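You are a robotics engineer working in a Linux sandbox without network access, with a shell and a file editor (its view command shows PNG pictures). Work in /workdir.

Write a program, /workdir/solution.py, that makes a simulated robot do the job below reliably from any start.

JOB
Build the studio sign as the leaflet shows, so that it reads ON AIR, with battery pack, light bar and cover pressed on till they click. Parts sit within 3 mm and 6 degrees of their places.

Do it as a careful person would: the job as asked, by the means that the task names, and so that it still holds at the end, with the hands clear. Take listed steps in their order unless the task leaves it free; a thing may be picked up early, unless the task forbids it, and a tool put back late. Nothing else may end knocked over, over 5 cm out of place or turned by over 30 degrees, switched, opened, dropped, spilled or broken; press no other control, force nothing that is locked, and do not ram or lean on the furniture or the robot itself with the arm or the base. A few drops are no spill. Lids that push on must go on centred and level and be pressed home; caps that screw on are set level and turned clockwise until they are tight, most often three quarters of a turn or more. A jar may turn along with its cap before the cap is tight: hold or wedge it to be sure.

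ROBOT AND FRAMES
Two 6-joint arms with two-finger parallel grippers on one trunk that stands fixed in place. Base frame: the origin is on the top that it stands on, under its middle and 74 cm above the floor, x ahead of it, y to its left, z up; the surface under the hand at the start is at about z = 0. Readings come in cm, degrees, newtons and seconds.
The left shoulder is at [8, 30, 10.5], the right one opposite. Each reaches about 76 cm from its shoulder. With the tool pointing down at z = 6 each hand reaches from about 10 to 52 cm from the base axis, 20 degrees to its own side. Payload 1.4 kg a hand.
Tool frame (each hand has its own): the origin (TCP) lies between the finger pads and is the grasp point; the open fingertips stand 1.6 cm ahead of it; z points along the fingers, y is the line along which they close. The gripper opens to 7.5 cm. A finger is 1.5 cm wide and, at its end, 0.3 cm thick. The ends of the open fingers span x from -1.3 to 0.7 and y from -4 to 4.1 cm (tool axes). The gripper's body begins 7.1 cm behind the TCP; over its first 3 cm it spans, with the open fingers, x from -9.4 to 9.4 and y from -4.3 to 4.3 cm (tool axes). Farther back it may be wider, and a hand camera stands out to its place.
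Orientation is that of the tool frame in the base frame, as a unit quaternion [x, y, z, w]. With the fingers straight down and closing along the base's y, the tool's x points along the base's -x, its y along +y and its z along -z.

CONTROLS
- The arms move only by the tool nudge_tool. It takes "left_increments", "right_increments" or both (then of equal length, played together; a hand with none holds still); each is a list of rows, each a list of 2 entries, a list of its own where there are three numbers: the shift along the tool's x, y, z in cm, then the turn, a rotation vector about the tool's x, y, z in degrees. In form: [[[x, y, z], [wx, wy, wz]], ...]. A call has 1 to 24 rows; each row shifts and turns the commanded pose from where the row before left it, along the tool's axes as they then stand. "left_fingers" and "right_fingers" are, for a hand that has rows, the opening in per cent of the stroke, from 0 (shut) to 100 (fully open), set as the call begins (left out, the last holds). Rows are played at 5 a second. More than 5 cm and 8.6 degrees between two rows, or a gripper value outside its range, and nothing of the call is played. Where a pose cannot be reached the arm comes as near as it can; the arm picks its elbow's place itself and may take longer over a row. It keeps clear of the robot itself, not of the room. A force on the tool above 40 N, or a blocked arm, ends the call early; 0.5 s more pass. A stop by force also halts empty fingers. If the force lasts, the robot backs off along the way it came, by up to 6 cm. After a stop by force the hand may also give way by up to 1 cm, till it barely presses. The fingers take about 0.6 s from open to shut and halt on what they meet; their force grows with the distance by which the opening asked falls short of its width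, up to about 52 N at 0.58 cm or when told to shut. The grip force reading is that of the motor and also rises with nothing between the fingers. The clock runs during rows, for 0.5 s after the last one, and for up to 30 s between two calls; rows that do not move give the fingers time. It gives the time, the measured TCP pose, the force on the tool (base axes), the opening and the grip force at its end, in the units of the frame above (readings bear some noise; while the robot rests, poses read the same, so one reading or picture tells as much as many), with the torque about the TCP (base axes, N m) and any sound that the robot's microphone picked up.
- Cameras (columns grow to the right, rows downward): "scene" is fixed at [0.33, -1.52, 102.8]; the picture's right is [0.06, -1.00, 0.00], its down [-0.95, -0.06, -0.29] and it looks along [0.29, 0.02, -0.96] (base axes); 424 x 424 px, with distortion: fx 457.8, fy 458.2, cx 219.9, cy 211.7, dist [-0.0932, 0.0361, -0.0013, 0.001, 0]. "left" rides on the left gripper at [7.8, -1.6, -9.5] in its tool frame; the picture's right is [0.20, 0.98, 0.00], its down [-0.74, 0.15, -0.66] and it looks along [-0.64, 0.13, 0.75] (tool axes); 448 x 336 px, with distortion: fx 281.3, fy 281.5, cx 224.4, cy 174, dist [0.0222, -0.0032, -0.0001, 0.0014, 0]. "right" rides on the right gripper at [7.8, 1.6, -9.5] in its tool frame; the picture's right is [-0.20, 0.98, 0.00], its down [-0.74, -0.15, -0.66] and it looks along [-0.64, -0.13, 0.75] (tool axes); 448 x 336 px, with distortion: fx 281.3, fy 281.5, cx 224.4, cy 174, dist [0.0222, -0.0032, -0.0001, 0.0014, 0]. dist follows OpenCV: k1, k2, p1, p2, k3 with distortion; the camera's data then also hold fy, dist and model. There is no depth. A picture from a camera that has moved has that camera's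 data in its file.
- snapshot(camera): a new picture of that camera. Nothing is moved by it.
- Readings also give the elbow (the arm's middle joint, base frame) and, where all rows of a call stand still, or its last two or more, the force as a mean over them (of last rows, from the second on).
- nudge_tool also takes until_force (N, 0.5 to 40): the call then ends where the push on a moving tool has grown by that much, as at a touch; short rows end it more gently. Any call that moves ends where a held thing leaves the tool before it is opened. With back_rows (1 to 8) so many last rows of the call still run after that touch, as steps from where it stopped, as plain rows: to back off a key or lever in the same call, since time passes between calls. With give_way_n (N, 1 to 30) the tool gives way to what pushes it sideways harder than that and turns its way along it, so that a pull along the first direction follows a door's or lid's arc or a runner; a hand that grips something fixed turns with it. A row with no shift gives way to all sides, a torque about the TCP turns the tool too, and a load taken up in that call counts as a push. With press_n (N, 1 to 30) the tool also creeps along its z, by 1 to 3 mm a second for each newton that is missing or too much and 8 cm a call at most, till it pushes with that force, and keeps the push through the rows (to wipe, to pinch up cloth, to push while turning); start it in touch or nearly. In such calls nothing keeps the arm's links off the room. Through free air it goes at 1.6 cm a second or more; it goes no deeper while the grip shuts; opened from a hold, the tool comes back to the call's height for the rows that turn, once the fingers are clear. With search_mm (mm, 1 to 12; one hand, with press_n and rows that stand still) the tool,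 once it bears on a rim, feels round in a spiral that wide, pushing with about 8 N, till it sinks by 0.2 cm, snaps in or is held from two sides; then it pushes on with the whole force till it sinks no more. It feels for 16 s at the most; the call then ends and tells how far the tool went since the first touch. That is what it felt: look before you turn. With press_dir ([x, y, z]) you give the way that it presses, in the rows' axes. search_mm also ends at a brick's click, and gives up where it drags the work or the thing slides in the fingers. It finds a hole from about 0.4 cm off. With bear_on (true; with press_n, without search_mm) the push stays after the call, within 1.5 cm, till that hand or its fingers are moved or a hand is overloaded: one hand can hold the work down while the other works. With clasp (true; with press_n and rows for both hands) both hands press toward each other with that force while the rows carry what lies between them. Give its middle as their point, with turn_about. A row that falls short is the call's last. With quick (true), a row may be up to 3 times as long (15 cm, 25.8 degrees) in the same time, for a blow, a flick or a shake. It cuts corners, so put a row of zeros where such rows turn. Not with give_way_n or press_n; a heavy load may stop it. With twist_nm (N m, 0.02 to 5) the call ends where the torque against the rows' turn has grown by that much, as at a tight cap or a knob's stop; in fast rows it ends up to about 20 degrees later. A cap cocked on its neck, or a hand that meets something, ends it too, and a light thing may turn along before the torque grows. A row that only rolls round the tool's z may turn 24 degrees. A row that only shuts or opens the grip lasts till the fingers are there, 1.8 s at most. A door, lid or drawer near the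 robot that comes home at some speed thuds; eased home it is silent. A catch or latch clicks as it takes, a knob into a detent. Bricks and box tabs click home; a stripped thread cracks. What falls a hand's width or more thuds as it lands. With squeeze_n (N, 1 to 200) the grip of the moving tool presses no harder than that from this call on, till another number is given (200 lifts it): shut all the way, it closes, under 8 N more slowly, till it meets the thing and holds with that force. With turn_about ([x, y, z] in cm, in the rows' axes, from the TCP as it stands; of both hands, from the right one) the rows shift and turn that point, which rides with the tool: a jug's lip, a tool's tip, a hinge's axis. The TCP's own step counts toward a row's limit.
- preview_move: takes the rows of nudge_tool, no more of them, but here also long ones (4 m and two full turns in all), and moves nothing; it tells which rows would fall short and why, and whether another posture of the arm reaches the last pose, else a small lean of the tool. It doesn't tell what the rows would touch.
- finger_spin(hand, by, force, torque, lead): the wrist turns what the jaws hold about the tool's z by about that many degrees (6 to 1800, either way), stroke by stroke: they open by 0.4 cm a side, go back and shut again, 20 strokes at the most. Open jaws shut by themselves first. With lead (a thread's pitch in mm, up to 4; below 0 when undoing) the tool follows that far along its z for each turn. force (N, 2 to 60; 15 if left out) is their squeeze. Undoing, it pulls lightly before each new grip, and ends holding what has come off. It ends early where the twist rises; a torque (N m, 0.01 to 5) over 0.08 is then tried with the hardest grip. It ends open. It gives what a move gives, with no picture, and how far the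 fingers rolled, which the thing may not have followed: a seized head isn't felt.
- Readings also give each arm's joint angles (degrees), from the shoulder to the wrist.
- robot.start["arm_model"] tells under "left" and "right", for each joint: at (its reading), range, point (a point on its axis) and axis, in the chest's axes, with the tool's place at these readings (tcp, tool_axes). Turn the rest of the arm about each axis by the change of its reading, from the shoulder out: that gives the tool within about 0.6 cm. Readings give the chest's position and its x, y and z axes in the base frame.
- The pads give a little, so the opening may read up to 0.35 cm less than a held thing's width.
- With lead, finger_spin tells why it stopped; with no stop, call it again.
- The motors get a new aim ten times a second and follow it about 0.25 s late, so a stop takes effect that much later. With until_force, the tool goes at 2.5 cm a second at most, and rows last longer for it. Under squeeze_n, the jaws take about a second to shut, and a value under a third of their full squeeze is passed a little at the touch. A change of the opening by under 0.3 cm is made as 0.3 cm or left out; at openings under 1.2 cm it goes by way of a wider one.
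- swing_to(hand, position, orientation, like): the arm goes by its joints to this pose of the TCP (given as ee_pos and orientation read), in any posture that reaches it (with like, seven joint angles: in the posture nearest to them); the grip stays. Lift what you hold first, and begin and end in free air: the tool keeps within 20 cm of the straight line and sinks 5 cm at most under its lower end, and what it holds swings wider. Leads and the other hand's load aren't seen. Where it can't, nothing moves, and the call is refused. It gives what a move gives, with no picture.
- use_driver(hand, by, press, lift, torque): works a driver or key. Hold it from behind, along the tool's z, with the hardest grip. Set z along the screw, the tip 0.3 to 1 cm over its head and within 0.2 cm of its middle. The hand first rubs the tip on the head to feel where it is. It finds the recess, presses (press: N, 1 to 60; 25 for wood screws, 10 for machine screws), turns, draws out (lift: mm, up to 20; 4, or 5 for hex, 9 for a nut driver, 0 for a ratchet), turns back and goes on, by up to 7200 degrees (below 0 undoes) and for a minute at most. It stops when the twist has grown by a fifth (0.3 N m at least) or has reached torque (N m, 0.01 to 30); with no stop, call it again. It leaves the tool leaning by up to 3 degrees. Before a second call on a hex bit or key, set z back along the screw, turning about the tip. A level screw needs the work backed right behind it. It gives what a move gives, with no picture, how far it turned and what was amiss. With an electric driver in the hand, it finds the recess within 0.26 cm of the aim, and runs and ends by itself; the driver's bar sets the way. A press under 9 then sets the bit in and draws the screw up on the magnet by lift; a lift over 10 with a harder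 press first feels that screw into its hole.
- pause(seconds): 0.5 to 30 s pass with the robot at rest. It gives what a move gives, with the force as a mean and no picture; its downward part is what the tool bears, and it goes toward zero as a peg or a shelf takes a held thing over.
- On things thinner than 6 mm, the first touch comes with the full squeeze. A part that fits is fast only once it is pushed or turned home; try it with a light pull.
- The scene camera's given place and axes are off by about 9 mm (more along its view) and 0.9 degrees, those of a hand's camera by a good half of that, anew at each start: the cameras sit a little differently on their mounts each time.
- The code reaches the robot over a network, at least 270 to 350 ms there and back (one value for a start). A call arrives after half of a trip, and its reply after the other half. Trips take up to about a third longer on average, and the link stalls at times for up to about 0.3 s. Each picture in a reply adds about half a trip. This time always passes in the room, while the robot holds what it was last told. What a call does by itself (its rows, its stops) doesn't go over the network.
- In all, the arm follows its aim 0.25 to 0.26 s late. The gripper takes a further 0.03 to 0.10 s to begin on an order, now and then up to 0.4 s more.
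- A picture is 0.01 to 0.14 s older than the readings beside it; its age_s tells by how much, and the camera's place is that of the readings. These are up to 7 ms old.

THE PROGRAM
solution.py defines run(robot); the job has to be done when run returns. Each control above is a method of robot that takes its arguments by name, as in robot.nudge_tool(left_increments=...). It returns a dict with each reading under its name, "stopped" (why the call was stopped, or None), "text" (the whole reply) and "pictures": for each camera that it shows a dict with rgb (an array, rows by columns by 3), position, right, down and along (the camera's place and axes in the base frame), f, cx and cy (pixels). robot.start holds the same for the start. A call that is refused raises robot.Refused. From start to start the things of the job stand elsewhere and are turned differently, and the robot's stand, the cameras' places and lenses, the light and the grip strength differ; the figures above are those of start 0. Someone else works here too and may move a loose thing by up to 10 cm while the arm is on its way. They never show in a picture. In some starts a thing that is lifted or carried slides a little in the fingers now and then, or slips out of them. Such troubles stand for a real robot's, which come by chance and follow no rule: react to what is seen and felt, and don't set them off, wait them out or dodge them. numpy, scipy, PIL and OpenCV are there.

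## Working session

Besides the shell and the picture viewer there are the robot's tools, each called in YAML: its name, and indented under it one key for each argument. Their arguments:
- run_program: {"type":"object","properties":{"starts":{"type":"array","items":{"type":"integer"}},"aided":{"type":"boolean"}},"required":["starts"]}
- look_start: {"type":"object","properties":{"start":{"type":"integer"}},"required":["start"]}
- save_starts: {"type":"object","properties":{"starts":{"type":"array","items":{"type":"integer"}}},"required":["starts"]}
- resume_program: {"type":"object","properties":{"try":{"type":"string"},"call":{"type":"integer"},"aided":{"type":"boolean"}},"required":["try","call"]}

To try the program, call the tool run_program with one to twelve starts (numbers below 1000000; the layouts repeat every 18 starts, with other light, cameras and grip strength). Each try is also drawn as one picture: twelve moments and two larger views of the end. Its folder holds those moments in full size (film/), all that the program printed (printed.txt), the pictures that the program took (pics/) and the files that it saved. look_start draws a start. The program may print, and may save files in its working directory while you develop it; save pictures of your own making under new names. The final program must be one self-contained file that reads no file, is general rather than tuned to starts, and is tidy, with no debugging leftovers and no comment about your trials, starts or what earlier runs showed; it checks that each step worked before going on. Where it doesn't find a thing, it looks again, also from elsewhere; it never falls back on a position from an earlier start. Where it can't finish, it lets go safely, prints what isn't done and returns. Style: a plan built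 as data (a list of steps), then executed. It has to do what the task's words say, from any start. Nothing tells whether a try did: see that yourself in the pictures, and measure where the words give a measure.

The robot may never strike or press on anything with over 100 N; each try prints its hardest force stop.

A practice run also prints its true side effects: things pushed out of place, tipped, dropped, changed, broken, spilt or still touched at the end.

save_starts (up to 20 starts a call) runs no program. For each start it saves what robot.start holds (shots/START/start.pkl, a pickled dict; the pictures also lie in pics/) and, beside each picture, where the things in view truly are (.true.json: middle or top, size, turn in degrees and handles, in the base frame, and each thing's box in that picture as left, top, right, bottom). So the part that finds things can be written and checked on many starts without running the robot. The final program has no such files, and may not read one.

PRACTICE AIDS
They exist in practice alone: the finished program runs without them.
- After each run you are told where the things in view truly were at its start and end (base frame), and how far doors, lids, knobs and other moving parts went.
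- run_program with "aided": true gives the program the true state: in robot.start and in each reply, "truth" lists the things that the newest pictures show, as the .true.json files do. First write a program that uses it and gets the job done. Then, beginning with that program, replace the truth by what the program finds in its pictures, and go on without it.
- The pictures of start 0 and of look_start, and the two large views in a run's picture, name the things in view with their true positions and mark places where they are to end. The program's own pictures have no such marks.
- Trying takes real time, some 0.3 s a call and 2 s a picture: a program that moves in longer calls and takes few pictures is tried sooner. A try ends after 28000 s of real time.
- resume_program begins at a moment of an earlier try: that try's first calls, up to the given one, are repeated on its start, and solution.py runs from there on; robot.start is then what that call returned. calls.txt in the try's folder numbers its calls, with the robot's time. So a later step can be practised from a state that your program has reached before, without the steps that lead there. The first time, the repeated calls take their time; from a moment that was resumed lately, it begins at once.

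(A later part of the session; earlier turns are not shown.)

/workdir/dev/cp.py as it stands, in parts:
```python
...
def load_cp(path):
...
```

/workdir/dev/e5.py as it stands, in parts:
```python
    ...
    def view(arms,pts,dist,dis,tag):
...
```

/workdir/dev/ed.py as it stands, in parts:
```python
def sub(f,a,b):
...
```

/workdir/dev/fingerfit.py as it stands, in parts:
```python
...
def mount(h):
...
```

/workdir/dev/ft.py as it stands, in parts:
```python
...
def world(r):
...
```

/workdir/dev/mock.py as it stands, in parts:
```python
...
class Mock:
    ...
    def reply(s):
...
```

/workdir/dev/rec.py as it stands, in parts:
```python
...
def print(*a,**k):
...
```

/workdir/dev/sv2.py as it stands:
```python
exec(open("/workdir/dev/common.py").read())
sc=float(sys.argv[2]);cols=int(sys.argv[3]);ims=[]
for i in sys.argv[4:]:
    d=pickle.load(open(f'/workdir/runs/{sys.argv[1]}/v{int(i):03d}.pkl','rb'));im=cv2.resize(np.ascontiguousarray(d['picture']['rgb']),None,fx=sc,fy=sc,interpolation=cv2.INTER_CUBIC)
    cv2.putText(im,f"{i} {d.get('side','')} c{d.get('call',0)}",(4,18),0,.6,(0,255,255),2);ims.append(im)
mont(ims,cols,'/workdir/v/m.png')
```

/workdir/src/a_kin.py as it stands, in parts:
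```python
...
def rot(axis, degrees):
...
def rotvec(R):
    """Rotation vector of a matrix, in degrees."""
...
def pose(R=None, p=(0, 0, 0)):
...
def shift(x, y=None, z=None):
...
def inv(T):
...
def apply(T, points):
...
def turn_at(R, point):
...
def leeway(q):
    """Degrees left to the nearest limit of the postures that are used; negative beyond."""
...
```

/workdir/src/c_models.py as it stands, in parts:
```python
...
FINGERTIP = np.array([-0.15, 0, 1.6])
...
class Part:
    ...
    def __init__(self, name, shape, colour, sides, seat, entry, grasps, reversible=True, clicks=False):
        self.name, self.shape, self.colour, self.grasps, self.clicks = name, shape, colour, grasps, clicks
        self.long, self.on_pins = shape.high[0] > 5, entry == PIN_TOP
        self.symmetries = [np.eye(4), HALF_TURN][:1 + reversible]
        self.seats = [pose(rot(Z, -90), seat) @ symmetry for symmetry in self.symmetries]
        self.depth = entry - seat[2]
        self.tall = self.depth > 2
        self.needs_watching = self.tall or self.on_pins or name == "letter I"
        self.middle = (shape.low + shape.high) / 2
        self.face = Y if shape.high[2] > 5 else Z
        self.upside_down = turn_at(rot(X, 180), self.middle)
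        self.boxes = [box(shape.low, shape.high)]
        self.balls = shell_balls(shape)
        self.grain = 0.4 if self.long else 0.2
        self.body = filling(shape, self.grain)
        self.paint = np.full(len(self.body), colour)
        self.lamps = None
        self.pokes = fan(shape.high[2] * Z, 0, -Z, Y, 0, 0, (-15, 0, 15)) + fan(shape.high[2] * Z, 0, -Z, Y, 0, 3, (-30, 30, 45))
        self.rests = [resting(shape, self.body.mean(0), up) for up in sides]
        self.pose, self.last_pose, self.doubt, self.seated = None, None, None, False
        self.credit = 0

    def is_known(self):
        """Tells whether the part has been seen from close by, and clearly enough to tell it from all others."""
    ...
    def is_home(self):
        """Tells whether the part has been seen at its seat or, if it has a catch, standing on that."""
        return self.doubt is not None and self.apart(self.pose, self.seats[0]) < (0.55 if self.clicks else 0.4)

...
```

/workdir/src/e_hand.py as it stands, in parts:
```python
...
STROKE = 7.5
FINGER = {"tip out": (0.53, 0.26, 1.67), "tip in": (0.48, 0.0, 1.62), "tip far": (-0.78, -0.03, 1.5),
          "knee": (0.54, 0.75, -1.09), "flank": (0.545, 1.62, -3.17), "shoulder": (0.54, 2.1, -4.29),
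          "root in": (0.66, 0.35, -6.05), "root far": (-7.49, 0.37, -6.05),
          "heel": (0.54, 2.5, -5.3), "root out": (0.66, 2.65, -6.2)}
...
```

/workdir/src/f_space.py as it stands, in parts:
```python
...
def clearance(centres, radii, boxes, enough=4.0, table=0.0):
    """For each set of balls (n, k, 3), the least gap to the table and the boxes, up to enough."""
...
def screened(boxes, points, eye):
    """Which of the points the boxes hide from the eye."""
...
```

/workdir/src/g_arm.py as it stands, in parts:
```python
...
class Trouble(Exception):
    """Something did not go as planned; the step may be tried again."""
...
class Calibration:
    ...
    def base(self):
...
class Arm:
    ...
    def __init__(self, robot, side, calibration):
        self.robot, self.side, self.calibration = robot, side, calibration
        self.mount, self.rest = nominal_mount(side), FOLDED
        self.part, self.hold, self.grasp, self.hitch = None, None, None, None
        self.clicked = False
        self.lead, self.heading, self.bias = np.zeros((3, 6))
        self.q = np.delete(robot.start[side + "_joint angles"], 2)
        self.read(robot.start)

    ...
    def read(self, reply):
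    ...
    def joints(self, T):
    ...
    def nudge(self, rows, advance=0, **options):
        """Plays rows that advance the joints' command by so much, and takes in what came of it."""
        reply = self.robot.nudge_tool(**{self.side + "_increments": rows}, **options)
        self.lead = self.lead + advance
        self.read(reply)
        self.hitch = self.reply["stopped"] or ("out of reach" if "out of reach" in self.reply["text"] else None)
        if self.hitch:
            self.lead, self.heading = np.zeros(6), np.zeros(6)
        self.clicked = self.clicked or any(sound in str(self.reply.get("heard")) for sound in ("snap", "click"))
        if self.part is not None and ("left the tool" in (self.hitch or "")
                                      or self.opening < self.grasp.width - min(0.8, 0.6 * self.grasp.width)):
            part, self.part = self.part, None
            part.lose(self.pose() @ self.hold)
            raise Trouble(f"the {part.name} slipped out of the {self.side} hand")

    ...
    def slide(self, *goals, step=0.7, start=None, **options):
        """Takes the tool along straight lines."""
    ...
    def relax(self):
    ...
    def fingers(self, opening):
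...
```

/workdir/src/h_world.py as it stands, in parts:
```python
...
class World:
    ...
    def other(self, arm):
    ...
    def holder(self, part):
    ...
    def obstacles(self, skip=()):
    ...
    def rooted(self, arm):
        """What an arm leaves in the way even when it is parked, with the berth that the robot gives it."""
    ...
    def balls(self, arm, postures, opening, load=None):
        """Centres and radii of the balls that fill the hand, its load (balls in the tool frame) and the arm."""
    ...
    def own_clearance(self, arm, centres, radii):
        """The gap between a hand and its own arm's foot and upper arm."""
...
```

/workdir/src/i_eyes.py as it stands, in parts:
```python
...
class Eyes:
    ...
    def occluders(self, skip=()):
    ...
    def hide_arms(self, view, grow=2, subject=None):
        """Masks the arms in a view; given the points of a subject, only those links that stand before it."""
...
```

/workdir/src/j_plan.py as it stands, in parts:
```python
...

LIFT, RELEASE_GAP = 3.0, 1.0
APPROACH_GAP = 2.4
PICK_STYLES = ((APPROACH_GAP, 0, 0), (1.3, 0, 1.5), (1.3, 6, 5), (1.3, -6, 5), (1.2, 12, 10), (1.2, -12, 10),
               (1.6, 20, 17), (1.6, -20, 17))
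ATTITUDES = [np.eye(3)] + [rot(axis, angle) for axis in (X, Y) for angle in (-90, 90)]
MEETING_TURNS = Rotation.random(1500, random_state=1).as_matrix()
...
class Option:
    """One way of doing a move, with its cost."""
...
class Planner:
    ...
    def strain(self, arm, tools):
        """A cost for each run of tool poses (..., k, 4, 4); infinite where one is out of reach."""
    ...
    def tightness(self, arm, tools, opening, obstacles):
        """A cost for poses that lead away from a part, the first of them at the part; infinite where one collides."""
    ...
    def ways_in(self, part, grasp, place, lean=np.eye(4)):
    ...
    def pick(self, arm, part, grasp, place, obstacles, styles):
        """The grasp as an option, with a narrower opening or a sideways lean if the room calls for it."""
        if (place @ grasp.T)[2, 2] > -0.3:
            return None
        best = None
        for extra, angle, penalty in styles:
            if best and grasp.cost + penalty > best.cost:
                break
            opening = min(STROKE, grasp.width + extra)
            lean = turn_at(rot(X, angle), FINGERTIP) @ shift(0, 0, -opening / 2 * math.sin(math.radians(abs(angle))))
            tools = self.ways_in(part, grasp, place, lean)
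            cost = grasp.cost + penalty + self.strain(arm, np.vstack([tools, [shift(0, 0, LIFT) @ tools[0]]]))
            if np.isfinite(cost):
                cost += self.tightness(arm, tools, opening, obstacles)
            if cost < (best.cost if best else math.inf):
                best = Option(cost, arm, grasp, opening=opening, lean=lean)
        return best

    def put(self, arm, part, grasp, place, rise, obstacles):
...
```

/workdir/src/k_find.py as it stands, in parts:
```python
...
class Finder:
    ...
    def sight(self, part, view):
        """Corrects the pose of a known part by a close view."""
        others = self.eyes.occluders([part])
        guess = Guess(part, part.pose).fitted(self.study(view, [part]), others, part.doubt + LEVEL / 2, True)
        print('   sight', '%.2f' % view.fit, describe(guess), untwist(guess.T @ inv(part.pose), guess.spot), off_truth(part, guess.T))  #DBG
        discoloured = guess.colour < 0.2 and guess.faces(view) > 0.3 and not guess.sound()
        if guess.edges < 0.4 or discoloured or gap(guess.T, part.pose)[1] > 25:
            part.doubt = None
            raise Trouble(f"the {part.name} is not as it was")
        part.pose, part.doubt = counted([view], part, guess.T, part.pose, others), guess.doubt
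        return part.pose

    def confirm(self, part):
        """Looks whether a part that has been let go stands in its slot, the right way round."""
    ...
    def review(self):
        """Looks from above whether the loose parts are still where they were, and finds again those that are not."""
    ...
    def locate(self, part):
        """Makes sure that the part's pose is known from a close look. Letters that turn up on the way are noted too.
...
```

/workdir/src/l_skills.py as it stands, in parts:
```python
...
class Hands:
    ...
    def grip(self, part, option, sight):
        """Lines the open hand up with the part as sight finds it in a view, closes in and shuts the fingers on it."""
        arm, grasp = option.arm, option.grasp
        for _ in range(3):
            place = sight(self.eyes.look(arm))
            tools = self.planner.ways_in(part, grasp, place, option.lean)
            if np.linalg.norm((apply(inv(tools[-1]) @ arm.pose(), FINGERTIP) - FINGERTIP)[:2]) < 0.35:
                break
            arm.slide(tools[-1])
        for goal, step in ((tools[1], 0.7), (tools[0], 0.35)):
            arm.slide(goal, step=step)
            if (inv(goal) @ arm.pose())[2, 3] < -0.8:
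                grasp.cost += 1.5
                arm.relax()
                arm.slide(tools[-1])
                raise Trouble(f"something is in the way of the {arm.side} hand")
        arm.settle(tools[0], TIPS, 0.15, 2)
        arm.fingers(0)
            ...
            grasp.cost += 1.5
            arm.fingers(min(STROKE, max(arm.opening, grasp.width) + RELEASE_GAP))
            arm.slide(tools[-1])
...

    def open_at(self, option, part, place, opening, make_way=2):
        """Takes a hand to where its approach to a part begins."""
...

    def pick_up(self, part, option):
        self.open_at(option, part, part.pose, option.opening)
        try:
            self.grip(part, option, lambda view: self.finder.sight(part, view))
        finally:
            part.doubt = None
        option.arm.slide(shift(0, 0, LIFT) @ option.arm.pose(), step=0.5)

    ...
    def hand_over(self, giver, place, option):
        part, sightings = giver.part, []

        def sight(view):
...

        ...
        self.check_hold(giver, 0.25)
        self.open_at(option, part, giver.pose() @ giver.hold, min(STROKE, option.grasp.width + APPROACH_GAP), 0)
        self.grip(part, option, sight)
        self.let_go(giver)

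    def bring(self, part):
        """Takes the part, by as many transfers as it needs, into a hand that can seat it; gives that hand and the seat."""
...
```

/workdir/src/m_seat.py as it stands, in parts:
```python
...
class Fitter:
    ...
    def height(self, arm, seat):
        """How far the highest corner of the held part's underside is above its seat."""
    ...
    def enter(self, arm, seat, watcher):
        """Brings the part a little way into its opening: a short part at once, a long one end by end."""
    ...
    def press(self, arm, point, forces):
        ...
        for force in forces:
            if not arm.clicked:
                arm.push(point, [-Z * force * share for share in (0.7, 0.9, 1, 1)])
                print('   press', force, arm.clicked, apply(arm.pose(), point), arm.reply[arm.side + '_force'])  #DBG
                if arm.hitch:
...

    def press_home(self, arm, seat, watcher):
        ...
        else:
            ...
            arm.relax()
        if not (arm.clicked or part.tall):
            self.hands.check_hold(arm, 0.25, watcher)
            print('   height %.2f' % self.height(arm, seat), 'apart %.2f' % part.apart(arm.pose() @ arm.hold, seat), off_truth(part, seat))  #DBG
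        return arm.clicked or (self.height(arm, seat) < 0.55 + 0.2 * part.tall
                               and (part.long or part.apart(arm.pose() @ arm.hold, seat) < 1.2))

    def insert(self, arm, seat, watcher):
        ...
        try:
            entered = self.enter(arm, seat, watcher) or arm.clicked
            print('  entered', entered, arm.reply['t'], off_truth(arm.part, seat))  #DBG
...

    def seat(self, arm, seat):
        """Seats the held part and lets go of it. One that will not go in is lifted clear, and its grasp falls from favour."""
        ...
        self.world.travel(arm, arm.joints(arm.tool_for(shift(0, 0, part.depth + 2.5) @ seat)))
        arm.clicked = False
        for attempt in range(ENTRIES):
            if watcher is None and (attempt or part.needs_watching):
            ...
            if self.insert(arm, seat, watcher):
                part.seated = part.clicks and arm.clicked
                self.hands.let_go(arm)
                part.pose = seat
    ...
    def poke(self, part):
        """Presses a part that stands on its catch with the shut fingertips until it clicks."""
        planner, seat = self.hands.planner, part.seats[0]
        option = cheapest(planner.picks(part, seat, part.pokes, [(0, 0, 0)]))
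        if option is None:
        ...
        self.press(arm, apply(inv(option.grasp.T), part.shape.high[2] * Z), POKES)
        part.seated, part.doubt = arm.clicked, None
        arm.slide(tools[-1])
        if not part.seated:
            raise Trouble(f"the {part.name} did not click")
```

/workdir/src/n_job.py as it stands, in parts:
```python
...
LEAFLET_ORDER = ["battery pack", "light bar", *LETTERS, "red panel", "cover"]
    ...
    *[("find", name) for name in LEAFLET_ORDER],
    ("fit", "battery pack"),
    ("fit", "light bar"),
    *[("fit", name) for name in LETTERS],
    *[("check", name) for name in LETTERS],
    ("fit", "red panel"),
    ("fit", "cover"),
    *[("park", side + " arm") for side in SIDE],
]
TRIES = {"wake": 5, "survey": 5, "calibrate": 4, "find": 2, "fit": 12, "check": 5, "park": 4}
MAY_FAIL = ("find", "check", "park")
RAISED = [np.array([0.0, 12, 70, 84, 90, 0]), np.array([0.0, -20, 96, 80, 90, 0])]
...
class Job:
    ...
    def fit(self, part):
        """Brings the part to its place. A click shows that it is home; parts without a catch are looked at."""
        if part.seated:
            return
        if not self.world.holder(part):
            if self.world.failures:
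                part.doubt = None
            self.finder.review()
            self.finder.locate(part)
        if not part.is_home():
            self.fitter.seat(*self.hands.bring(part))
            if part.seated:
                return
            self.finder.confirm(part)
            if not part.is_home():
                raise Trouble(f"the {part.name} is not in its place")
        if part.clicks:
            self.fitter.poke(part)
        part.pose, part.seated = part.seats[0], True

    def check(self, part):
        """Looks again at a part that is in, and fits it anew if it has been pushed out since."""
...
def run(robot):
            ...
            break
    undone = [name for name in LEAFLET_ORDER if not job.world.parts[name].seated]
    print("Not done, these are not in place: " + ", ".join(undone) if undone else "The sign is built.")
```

```bash
cd /workdir; export OMP_NUM_THREADS=1 OPENBLAS_NUM_THREADS=1; python3 dev/sv2.py 049_start327 1.0 3 47 48 49 52 62 66; grep -n "letter R" runs/049_start327/log.txt | head -8 | cut -c1-200; ls runs | grep -E "start(3|21|39|57|75|93|111|129|219|309|327|543|561|579)$"; for r in runs/*_start3 runs/*_start111 runs/*_start219 runs/*_start309; do echo $r; grep -A8 "== fit letter R" $r/log.txt 2>/dev/null| cut -c1-170 | head -9; done; cat dev/cp.py
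```

```text
17:v011   found letter R credit 1.00 truth[ 0.09 -0.14  0.07] y77 t91
25:v014 == find letter R call 49 t None cpu 36
163:v046 == fit letter R call 235 t None cpu 56
168:v049 fit letter R: the fingers missed the letter R
169:v049 == fit letter R call 247 t 564.5 cpu 56
171:v051   found letter R credit 1.00 truth[ 0.11 -0.04  0.04] y73 t91
175:v052 fit letter R: the left arm was stopped: out of reach
176:v052 == fit letter R call 257 t 586.0 cpu 60
010_start3
011_start3
012_start3
013_start3
014_start3
015_start3
017_start3
018_start3
019_start3
027_start3
029_start3
040_start111
040_start219
041_start309
049_start327
runs/010_start3
runs/011_start3
runs/012_start3
runs/013_start3
runs/014_start3
runs/015_start3
runs/017_start3
runs/018_start3
runs/019_start3
runs/027_start3
runs/029_start3
v058 == fit letter R call 261 t None cpu 59
v059  pick left hand over 10.8 3.3 [0.   0.87 0.5 ] 566.6
v060    sight 0.57 | R up[-0.   -1.   -0.04] m22.2 e0.69 c0.97 s0.92 [ 0.07 -0.   -0.05 -1.3   0.75  0.23] truth[ 0.05 -0.03 -0.13] y77 t91
v060   closed 3.3 3.2 [ 0.09  0.1   0.06 -0.13  0.46 -0.01]
v060     ! 269 stopped in row 7 (left hand): the held thing left the tool; the commanded pose is now the measured one []
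v060 fit letter R: the letter R slipped out of the left hand
v060 == fit letter R call 269 t 584.3 cpu 60
v063    inspect left 0.65 [-17.82  28.99   0.58] | R up[ 0.15 -0.99 -0.03] m25.3 e0.78 c1.00 s1.00 | R up[ 0.08  1.   -0.  ] m15.4 e0.44 c0.76 s1.00 f0.99
v063   found letter R truth[-0.41  0.07 -0.18] y76 t91
runs/040_start111
v041 == fit letter R call 172 t None cpu 52
v042  pick left hand over 17.8 3.3 [0.   0.87 0.5 ] 386.9
v043    sight 0.68 | R up[ 0.01 -1.   -0.01] m23.3 e0.71 c0.98 s0.84 [ 0.06 -0.02  0.01  0.4  -0.31  0.19] truth[ 0.05 -0.07 -0.07] y77 t91
v044    sight 0.64 | R up[ 0.02 -1.   -0.02] m25.7 e0.71 c0.99 s0.99 [-0.02  0.02 -0.06  0.38 -0.72 -0.23] truth[ 0.07 -0.09 -0.01] y77 t91
v044   closed 3.3 3.2 [-0.05  0.03 -0.27 -6.13 -0.35  0.09]
v044  move left hand over 9.0 [0.   0.87 0.5 ] 407.5
v045   narrow 0.52 wide 0.52
v045   hold 0.89 fit 0.52 [-0.01 -0.11  0.25  0.85  0.62 -0.87] truth[0.08 0.12 0.  ] y-166 t52
v046   hand-over 0.90 fit 0.69 [-0.37 -0.3   0.34 -0.53 -4.04  2.46] truth[ 0.44  0.51 -0.36] y-166 t52
runs/040_start219
v043 == fit letter R call 175 t None cpu 56
v044  pick left hand over 18.0 3.3 [0.   0.87 0.5 ] 402.6
v044     ! 177  ['head pan, tilt: [-1.7, 53.8]']
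v044     ! 178  ['head pan, tilt: [-1.7, 53.8]']
v045    sight 0.68 | R up[ 0.02 -1.   -0.02] m25.6 e0.77 c0.99 s0.99 [-0.01  0.03 -0.16  0.76 -0.26 -0.18] truth[ 0.08 -0.09  0.07] y77 t91
v045     ! 180  ['head pan, tilt: [-1.7, 53.8]']
v046    sight 0.72 | R up[ 0.03 -1.   -0.02] m26.5 e0.80 c0.99 s1.00 [-0.01 -0.    0.01  0.18 -0.1   0.12] truth[ 0.09 -0.09  0.05] y77 t91
v046     ! 182  ['head pan, tilt: [-1.7, 53.8]']
v046     ! 183  ['head pan, tilt: [-1.7, 53.8]']
runs/041_start309
v044 == fit letter R call 198 t None cpu 59
v045  pick left hand over 23.8 3.3 [0.   0.97 0.26] 455.7
v046    sight 0.68 | R up[ 0.02 -1.   -0.  ] m26.7 e0.77 c1.00 s0.96 [-0.03  0.04 -0.1  -1.45 -2.02 -0.07] truth[ 0.12 -0.1  -0.03] y77 t91
v047    sight 0.65 | R up[ 0.01 -1.    0.  ] m-26.6 e0.06 c-0.99 s1.00 [ 0.38  0.08  0.06 -0.37  0.42 10.03] truth[-1.16 -9.68 -0.09] y73 t91
v047 fit letter R: the letter R is not as it was
v047 == fit letter R call 204 t None cpu 61
v049    inspect left 0.59 [-18.32  29.2    0.63] | I up[ 0.  0. -1.] m-4.6 e0.00 c-1.00 s0.28 | I up[-0. -0.  1.] m-5.8 e0.01 c-1.00 s0.44 f0.05
v051    inspect left 0.58 [-19.27  19.78   0.58] | R up[ 0.   -1.   -0.01] m24.2 e0.74 c1.00 s1.00 | R up[-0.    1.   -0.01] m13.9 e0.41 c0.78 s1.00 f1.00
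v051   found letter R credit 1.00 truth[ 0.12 -0.04 -0.05] y73 t91
"""load a checkpoint: job=load_cp(path)"""
exec(open('/workdir/dev/common.py').read())
class R0:
    start=pickle.load(open('/workdir/shots/0/start.pkl','rb'))
def load_cp(path):
    d=pickle.load(open(path,'rb'));job=Job(R0());w=job.world
    w.calibration.__dict__.update(d['cal']);job.eyes.scene_pose=d['scene'];w.surroundings=list(NEIGHBOURS)+d['sur'][-1:];job.finder.blues=d['blues']
    for n,x in d['parts'].items(): p=w.parts[n];p.pose,p.last_pose,p.doubt,p.seated=x[:4]
    for s,x in d['arms'].items():
        a=w.arms[s];a.__dict__.update(x);a.part=w.parts.get(x['part'])
        if x['grasp']: a.grasp=Grasp.__new__(Grasp);a.grasp.__dict__.update(x['grasp'])
    return job,d
```

View /workdir/v/m.png

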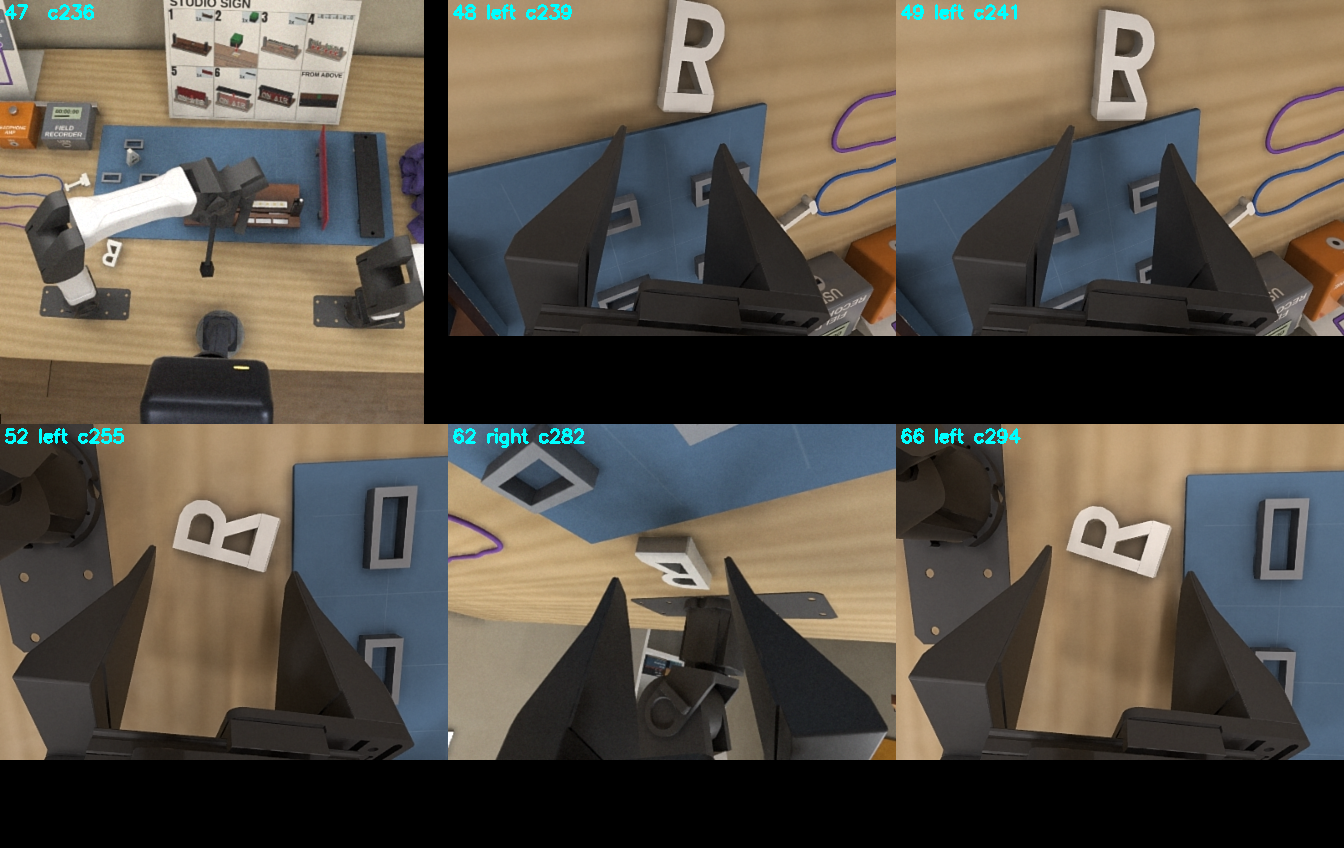

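```bash
cd /workdir; export OMP_NUM_THREADS=1 OPENBLAS_NUM_THREADS=1; cat src/a_kin.py | sed -n 85,161p; cat > /tmp/t1.py <<'E'
exec(open('/workdir/dev/cp.py').read())
job,d=load_cp('/workdir/runs/049_start327/cp_0235.pkl');w=job.world;p=w.parts['letter R'];pl=job.planner
print(apply(inv(w.calibration.base()),p.pose[:3,3]))
picks=pl.picks(p,p.pose,p.grasps)
for o in sorted(picks,key=lambda o:o.cost)[:20]:
    tools=pl.ways_in(p,o.grasp,p.pose,o.lean);q=o.arm.joints(tools);c,r,_=w.balls(o.arm,q,o.opening)
    print(o.arm.side,'%.1f'%o.cost,'gc %.1f'%o.grasp.cost,o.grasp.width,o.grasp.T[:3,2],'tip',apply(o.grasp.T,FINGERTIP),'lean %.0f'%rotvec(o.lean[:3,:3])[0],'own',w.own_clearance(o.arm,c,r),'lee %.1f'%leeway(q).min(),q[0].round())
print('unleaned, ignoring own')
obst=w.obstacles([p])
for arm in w.arms.values():
  for g in p.grasps:
    if (p.pose@g.T)[2,2]>-0.3: continue
    tools=pl.ways_in(p,g,p.pose);q=arm.joints(tools)
    if not leeway(q).min()>-3: continue
    c,r,_=w.balls(arm,q,g.width+1.3);r2=r+.4*(r>1.5)
    a=clearance(c,r2,obst,2).min();b=clearance(c,r2,pl.rooted[w.other(arm).side],2,table=-9).min();o=w.own_clearance(arm,c,r2).min()
    if min(a,b,o)>-2.0: print(arm.side,g.width,'gc %.1f'%g.cost,g.T[:3,2],apply(g.T,FINGERTIP),'obst %.2f other %.2f own %.2f'%(a,b,o),'lee %.1f'%leeway(q).min(),q[0].round())
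E
python3 /tmp/t1.py; cat runs/*/log.txt | grep -c "robot's body"; grep -l "robot's body" runs/*/log.txt
```

```text
    y = unit(closing - z * np.dot(closing, z))
    return np.column_stack([np.cross(y, z), y, z])


# ---------------------------------------------------------------- arm kinematics

DOWN = np.diag([-1.0, 1.0, -1.0])
SIDE = {"left": 1, "right": -1}
FOOT_X, FOOT_Y, SHOULDER_OUT, SHOULDER_Z = 6.0, 30.0, 2.0, 10.5
UPPER_ARM, FOREARM, FOREARM_BEND = 26.4, math.hypot(24.5, 6.0), math.atan2(6.0, 24.5)
WRIST_LINK, WRIST_TO_TCP = 7.4, np.array([4.4, 0.0, 16.63])
JOINT_LOW = np.array([-100, -55, 32, -80, 12, -118.0])
JOINT_HIGH = np.array([125, 100, 150, 88, 168, 118.0])


def spins(axis, radians):
    """Rotation matrices about one of the axes 0, 1, 2."""
    R = np.zeros(np.shape(radians) + (3, 3))
    i, j = (axis + 1) % 3, (axis + 2) % 3
    R[..., axis, axis] = 1
    R[..., i, i] = R[..., j, j] = np.cos(radians)
    R[..., j, i] = np.sin(radians)
    R[..., i, j] = -R[..., j, i]
    return R


def forward(side, q):
    """TCP poses for rows of six joint angles, and the chain: shoulder, elbow, wrist pitch, wrist, wrist motor."""
    s = SIDE[side]
    q = np.radians(np.moveaxis(np.asarray(q, float), -1, 0))
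    Rz = spins(2, -s * q[0])
    shoulder = np.array([FOOT_X, s * FOOT_Y, SHOULDER_Z]) + SHOULDER_OUT * Rz[..., 0]
    elbow = shoulder + UPPER_ARM * (Rz @ spins(1, q[1]))[..., 2]
    pitch = elbow + FOREARM * (Rz @ spins(1, q[1] + q[2] - np.pi / 2 - FOREARM_BEND))[..., 0]
    Rp = Rz @ spins(1, q[1] + q[2] + q[3] - np.pi)
    wrist = pitch - WRIST_LINK * Rp[..., 2]
    T = np.zeros(q[0].shape + (4, 4))
    T[..., :3, :3] = Rp @ spins(0, s * (q[4] - np.pi / 2)) @ spins(2, s * q[5]) @ DOWN
    T[..., :3, 3] = wrist + T[..., :3, :3] @ WRIST_TO_TCP
    T[..., 3, 3] = 1
    return T, np.stack([shoulder, elbow, pitch, wrist, wrist + 5 * Rp[..., 0]], -2)


def inverse(side, T):
    """Elbow-up joint angles for TCP poses; NaN where the arm is too short."""
    s = SIDE[side]
    R = T[..., :3, :3]
    w = T[..., :3, 3] - R @ WRIST_TO_TCP - (FOOT_X, s * FOOT_Y, SHOULDER_Z)
    heading = np.arctan2(w[..., 1], w[..., 0])
    M = spins(2, -heading) @ R @ DOWN
    pitch = np.arctan2(M[..., 0, 2], M[..., 2, 2])
    r = np.hypot(w[..., 0], w[..., 1]) + WRIST_LINK * np.sin(pitch) - SHOULDER_OUT
    h = w[..., 2] + WRIST_LINK * np.cos(pitch)
    cosine = (r * r + h * h - UPPER_ARM ** 2 - FOREARM ** 2) / (2 * UPPER_ARM * FOREARM)
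    bend = np.arccos(np.where(np.abs(cosine) < 1, cosine, np.nan))
    lift = np.arctan2(r, h) - np.arctan2(FOREARM * np.sin(bend), UPPER_ARM + FOREARM * cosine)
    elbow = bend + FOREARM_BEND
    return np.degrees(np.stack([-s * heading, lift, elbow, pitch + np.pi - lift - elbow,
                                np.pi / 2 - s * np.arcsin(np.clip(M[..., 1, 2], -1, 1)),
                                s * np.arctan2(M[..., 1, 0], M[..., 1, 1])], -1))


def wrist_radius(q):
    """How far out from the first joint's axis the wrist is."""
    lift, forearm, pitch = np.radians(np.moveaxis(np.cumsum(q[..., 1:4], -1), -1, 0))
    return SHOULDER_OUT + UPPER_ARM * np.sin(lift) + FOREARM * np.sin(forearm - FOREARM_BEND) + WRIST_LINK * np.sin(pitch)


def leeway(q):
    """Degrees left to the nearest limit of the postures that are used; negative beyond."""
    return np.nan_to_num(np.minimum(np.minimum(q - JOINT_LOW, JOINT_HIGH - q).min(-1), 3 * (wrist_radius(q) - 9)), nan=-99)


def joint_jacobian(side, q):
    """Shift and turn of the TCP for one degree of each joint."""
    T = forward(side, np.vstack([q, q + 0.01 * np.eye(6)]))[0]
    return np.column_stack([untwist(A @ inv(T[0]), T[0, :3, 3]) for A in T[1:]]) / 0.01
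[19.59 24.44  0.59]
left 19.6 gc 0.8 3.3 [0.   0.97 0.26] tip [0.   0.19 0.6 ] lean -20 own [1.3  1.52 1.92 2.45] lee 15.1 [ 35.   7. 127.  64. 104.  21.]
right 19.8 gc 0.7 3.3 [0.   0.87 0.5 ] tip [0.   0.05 0.6 ] lean 20 own [23.01 22.87 22.68 22.5 ] lee 26.3 [ 72.  50.  59.  48.  62. -87.]
right 19.9 gc 0.5 3.3 [0.   0.97 0.26] tip [0.   0.19 0.6 ] lean 20 own [22.97 22.83 22.66 22.49] lee 27.9 [ 78.  49.  60.  48.  78. -87.]
unleaned, ignoring own
left 3.3 gc 0.8 [0.   0.97 0.26] [0.   0.19 0.6 ] obst -0.03 other 2.00 own -1.43 lee 18.3 [ 19.   1. 132.  59.  89.   5.]
left 3.3 gc 1.1 [0.   0.87 0.5 ] [0.   0.05 0.6 ] obst -0.17 other 2.00 own 0.12 lee 11.8 [ 18.  17. 122.  68.  88.   4.]
left 5.8 gc 4.2 [-0.5   0.87  0.  ] [0.   0.05 2.9 ] obst -0.09 other 2.00 own -0.39 lee -0.5 [  -2.  -30.  150.   65.   61. -109.]
left 5.8 gc 4.0 [-0.26  0.97  0.  ] [0.   0.19 2.9 ] obst -0.09 other 2.00 own -0.40 lee -1.3 [ 22. -36. 151.  60.  76. -82.]
left 5.8 gc 4.0 [0. 1. 0.] [0.   0.35 2.9 ] obst -0.09 other 2.00 own 0.07 lee -0.0 [ 44. -29. 150.  57.  91. -61.]
left 5.8 gc 4.2 [0.26 0.97 0.  ] [0.   0.19 2.9 ] obst -0.01 other 2.00 own 0.63 lee 3.7 [ 58. -15. 146.  57. 102. -45.]
left 5.8 gc 4.6 [0.5  0.87 0.  ] [0.   0.05 2.9 ] obst 0.10 other 2.00 own -0.91 lee 8.9 [ 66.   2. 141.  60. 108. -34.]
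left 5.8 gc 4.0 [0.26 0.97 0.  ] [0.   0.19 2.9 ] obst -0.02 other 2.00 own -0.40 lee -0.0 [ 28. -33. 150.  64. 105. 104.]
left 5.8 gc 4.0 [0. 1. 0.] [0.   0.35 2.9 ] obst -0.08 other 2.00 own -0.38 lee -2.1 [  4. -35. 152.  60.  90.  79.]
left 5.8 gc 4.2 [-0.26  0.97  0.  ] [0.   0.19 2.9 ] obst -0.08 other 2.00 own -0.40 lee -1.6 [-17. -25. 152.  58.  77.  58.]
left 5.8 gc 4.6 [-0.5   0.87  0.  ] [0.   0.05 2.9 ] obst -0.17 other 2.00 own 0.10 lee 1.0 [-29.  -8. 149.  58.  68.  42.]
right 5.8 gc 4.2 [0.5  0.87 0.  ] [0.   0.05 2.9 ] obst 0.10 other -0.87 own 21.58 lee 29.3 [81. 49. 61. 37. 93.  0.]
3
runs/049_start327/log.txt
```

```bash
cd /workdir; export OMP_NUM_THREADS=1 OPENBLAS_NUM_THREADS=1; cp -r src src_bak_1700; cat > /tmp/e.py <<'E'
exec(open('/workdir/dev/ed.py').read())
# clicks belong to the part
sub('g_arm.py','''        self.part, self.hold, self.grasp, self.hitch = None, None, None, None
        self.clicked = False
''','''        self.part, self.hold, self.grasp, self.hitch, self.pressed = None, None, None, None, None
''')
sub('g_arm.py','''        self.clicked = self.clicked or any(sound in str(self.reply.get("heard")) for sound in ("snap", "click"))
''','''        if self.pressed and self.pressed.clicks and any(sound in str(reply.get("heard")) for sound in ("snap", "click")):
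            self.pressed.clicked = True
''')
sub('c_models.py','''        self.credit = 0

''','''        self.credit, self.clicked = 0, False

''')
sub('m_seat.py','''            if not arm.clicked:
                arm.push''','''            if not arm.pressed.clicked:
                arm.push''')
sub('m_seat.py',"force, arm.clicked, apply","force, arm.pressed.clicked, apply")
sub('m_seat.py',"if not (arm.clicked or part.tall):","if not (part.clicked or part.tall):")
sub('m_seat.py','''        return arm.clicked or (self.height(arm, seat) < 0.55 + 0.2 * part.tall
                               and''','''        return part.clicked or (self.height(arm, seat) < 0.55 + 0.2 * part.tall
                                and''')
sub('m_seat.py',"self.enter(arm, seat, watcher) or arm.clicked","self.enter(arm, seat, watcher) or arm.part.clicked")
sub('m_seat.py',"            return arm.clicked\n","            return arm.part.clicked\n")
sub('m_seat.py','''        arm.clicked = False
        for attempt''','''        arm.pressed = part
        for attempt''')
sub('m_seat.py','''                part.seated = part.clicks and arm.clicked
''','')
sub('m_seat.py','''        arm.clicked = False
        arm.slide(shift''','''        arm.pressed = part
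        arm.slide(shift''')
sub('m_seat.py','''        part.seated, part.doubt = arm.clicked, None
        arm.slide(tools[-1])
        if not part.seated:
''','''        arm.slide(tools[-1])
        if not part.clicked:
''')
sub('n_job.py','''    ("fit", "battery pack"),
    ("fit", "light bar"),
''','''    ("fit", "battery pack"),
    ("latch", "battery pack"),
    ("fit", "light bar"),
    ("latch", "light bar"),
''')
sub('n_job.py','''    ("fit", "cover"),
''','''    ("fit", "cover"),
    ("latch", "cover"),
''')
sub('n_job.py','"fit": 12, "check": 5','"fit": 12, "latch": 5, "check": 5')
sub('n_job.py','MAY_FAIL = ("find", "check", "park")','MAY_FAIL = ("find", "latch", "check", "park")')
sub('n_job.py','''        if part.seated:
            return
        if not self.world.holder(part):
            if self.world.failures:
                part.doubt = None
            self.finder.review()
            self.finder.locate(part)
        if not part.is_home():
            self.fitter.seat(*self.hands.bring(part))
            if part.seated:
                return
            self.finder.confirm(part)
            if not part.is_home():
                raise Trouble(f"the {part.name} is not in its place")
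        if part.clicks:
            self.fitter.poke(part)
        part.pose, part.seated = part.seats[0], True
''','''        if not (part.seated or part.clicked or self.world.holder(part)):
            if self.world.failures:
                part.doubt = None
            self.finder.review()
            self.finder.locate(part)
        if not (part.seated or part.is_home()):
            self.fitter.seat(*self.hands.bring(part))
            if not part.clicked:
                self.finder.confirm(part)
            if not part.is_home():
                raise Trouble(f"the {part.name} is not in its place")
        part.pose, part.seated = part.seats[0], True

    def latch(self, part):
        """Presses a part that has not clicked yet."""
        if self.world.failures and not part.clicked:
            self.check(part)
        if not part.clicked:
            self.fitter.poke(part)
''')
sub('c_models.py','''        """Tells whether the part has been seen at its seat or, if it has a catch, standing on that."""
        return self.doubt is not None and self.apart''','''        """Tells whether the part has clicked, or has been seen at its seat or standing on its catch."""
        return self.clicked or self.doubt is not None and self.apart''')
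sub('n_job.py','''    undone = [name for name in LEAFLET_ORDER if not job.world.parts[name].seated]
    print("Not done, these are not in place: " + ", ".join(undone) if undone else "The sign is built.")''','''    undone = [f"the {part.name} {'has not clicked' if part.seated else 'is not in place'}"
              for part in map(job.world.parts.get, LEAFLET_ORDER) if not part.seated or part.clicks and not part.clicked]
    print("Not done: " + ", ".join(undone) if undone else "The sign is built.")''')
# picks
sub('j_plan.py','''PICK_STYLES = ((APPROACH_GAP, 0, 0), (1.3, 0, 1.5), (1.3, 6, 5), (1.3, -6, 5), (1.2, 12, 10), (1.2, -12, 10),
               (1.6, 20, 17), (1.6, -20, 17))
''','''PickStyle = collections.namedtuple("PickStyle", "gap lean shallower cost")
PICK_STYLES = [PickStyle(*style) for style in (
    (APPROACH_GAP, 0, 0, 0), (1.3, 0, 0, 1.5), (1.3, 0, 0.2, 3.5), (1.3, 6, 0, 5), (1.3, -6, 0, 5), (1.3, 0, 0.4, 7),
    (1.2, 12, 0, 10), (1.2, -12, 0, 10), (1.6, 20, 0, 17), (1.6, -20, 0, 17))]
''')
sub('j_plan.py','''        """The grasp as an option, with a narrower opening or a sideways lean if the room calls for it."""
        if (place @ grasp.T)[2, 2] > -0.3:
            return None
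        best = None
        for extra, angle, penalty in styles:
            if best and grasp.cost + penalty > best.cost:
                break
            opening = min(STROKE, grasp.width + extra)
            lean = turn_at(rot(X, angle), FINGERTIP) @ shift(0, 0, -opening / 2 * math.sin(math.radians(abs(angle))))
            tools = self.ways_in(part, grasp, place, lean)
            cost = grasp.cost + penalty + self.strain(arm, np.vstack([tools, [shift(0, 0, LIFT) @ tools[0]]]))
            if np.isfinite(cost):
                cost += self.tightness(arm, tools, opening, obstacles)
            if cost < (best.cost if best else math.inf):
                best = Option(cost, arm, grasp, opening=opening, lean=lean)
        return best
''','''        """The grasp as an option, with a narrower opening, a shallower grip or a sideways lean if the room calls for it.

        Both fingers must reach down past the part's top, and the camera should see the part as the hand comes.
        """
        if (place @ grasp.T)[2, 2] > -0.3:
            return None
        points = apply(place, 0.8 * part.shape.corners + 0.2 * part.middle)
        overlap = apply(place, part.shape.corners)[:, 2].max() - apply(place @ grasp.T, FINGER_END)[:, 2].min()
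        best = None
        for style in styles:
            if best and grasp.cost + style.cost > best.cost:
                break
            opening, slope = min(STROKE, grasp.width + style.gap), math.sin(math.radians(abs(style.lean)))
            if style.cost and overlap - style.shallower - slope * (opening + grasp.width) / 2 < 0.3:
                continue
            lean = turn_at(rot(X, style.lean), FINGERTIP) @ shift(0, 0, -style.shallower - slope * opening / 2)
            tools = self.ways_in(part, grasp, place, lean)
            cost = grasp.cost + style.cost + self.strain(arm, np.vstack([tools, [shift(0, 0, LIFT) @ tools[0]]]))
            if np.isfinite(cost):
                cost += self.tightness(arm, tools, opening, obstacles)
            if cost < (best.cost if best else math.inf):
                best = Option(cost, arm, grasp, opening=opening, lean=lean)
        if best:
            eye = apply(self.ways_in(part, grasp, place, best.lean)[-1], arm.mount[:3, 3])
            best.cost += 16 * max(0, screened(obstacles, points, eye).mean() - 0.5)
        return best
''')
sub('j_plan.py','''LIFT, RELEASE_GAP = 3.0, 1.0
''','''LIFT, RELEASE_GAP = 3.0, 1.0
FINGER_END = np.array([FINGER["tip in"], FINGER["tip far"]])
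''')
sub('m_seat.py',"part.pokes, [(0, 0, 0)]))","part.pokes, [PickStyle(0, 0, 0, 0)]))")
sub('k_find.py','''        """Corrects the pose of a known part by a close view."""
        others = self.eyes.occluders([part])
''','''        """Corrects the pose of a known part by a close view, unless it is hidden in that."""
        others = self.eyes.occluders([part])
        self.eyes.hide_arms(view, subject=apply(part.pose, part.shape.points))
''')
sub('k_find.py','''        discoloured = guess.colour''','''        if guess.shown < 0.15:
            return part.pose
        discoloured = guess.colour''')
sub('l_skills.py','''                grasp.cost += 1.5
                arm.relax()''','''                arm.relax()''')
sub('l_skills.py','''            grasp.cost += 1.5
            arm.fingers(min''','''            arm.fingers(min''')
sub('l_skills.py','''    def pick_up(self, part, option):
        self.open_at(option, part, part.pose, option.opening)
        try:
            self.grip(part, option, lambda view: self.finder.sight(part, view))
        finally:
            part.doubt = None
''','''    def take(self, part, place, option, opening, sight, make_way):
        """Goes to the part and grips it. A grasp that fails falls from favour."""
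        try:
            self.open_at(option, part, place, opening, make_way)
            self.grip(part, option, sight)
        except Trouble:
            option.grasp.cost += 1.2
            raise
        finally:
            part.doubt = None

    def pick_up(self, part, option):
        self.take(part, part.pose, option, option.opening, lambda view: self.finder.sight(part, view), 2)
''')
sub('l_skills.py','''        self.open_at(option, part, giver.pose() @ giver.hold, min(STROKE, option.grasp.width + APPROACH_GAP), 0)
        self.grip(part, option, sight)
''','''        self.take(part, giver.pose() @ giver.hold, option, min(STROKE, option.grasp.width + APPROACH_GAP), sight, 0)
''')
E
python3 /tmp/e.py; head -24 src/a_kin.py
```

```text
import contextlib
import copy
import math

import cv2
import numpy as np
from scipy import ndimage
from scipy.spatial import ConvexHull
from scipy.spatial.distance import cdist
from scipy.spatial.transform import Rotation

# ---------------------------------------------------------------- geometry (cm, degrees)

X, Y, Z = np.eye(3)


def unit(v):
    v = np.asarray(v, float)
    return v / np.linalg.norm(v)


def rot(axis, degrees):
    return cv2.Rodrigues(unit(axis) * math.radians(degrees))[0]
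```

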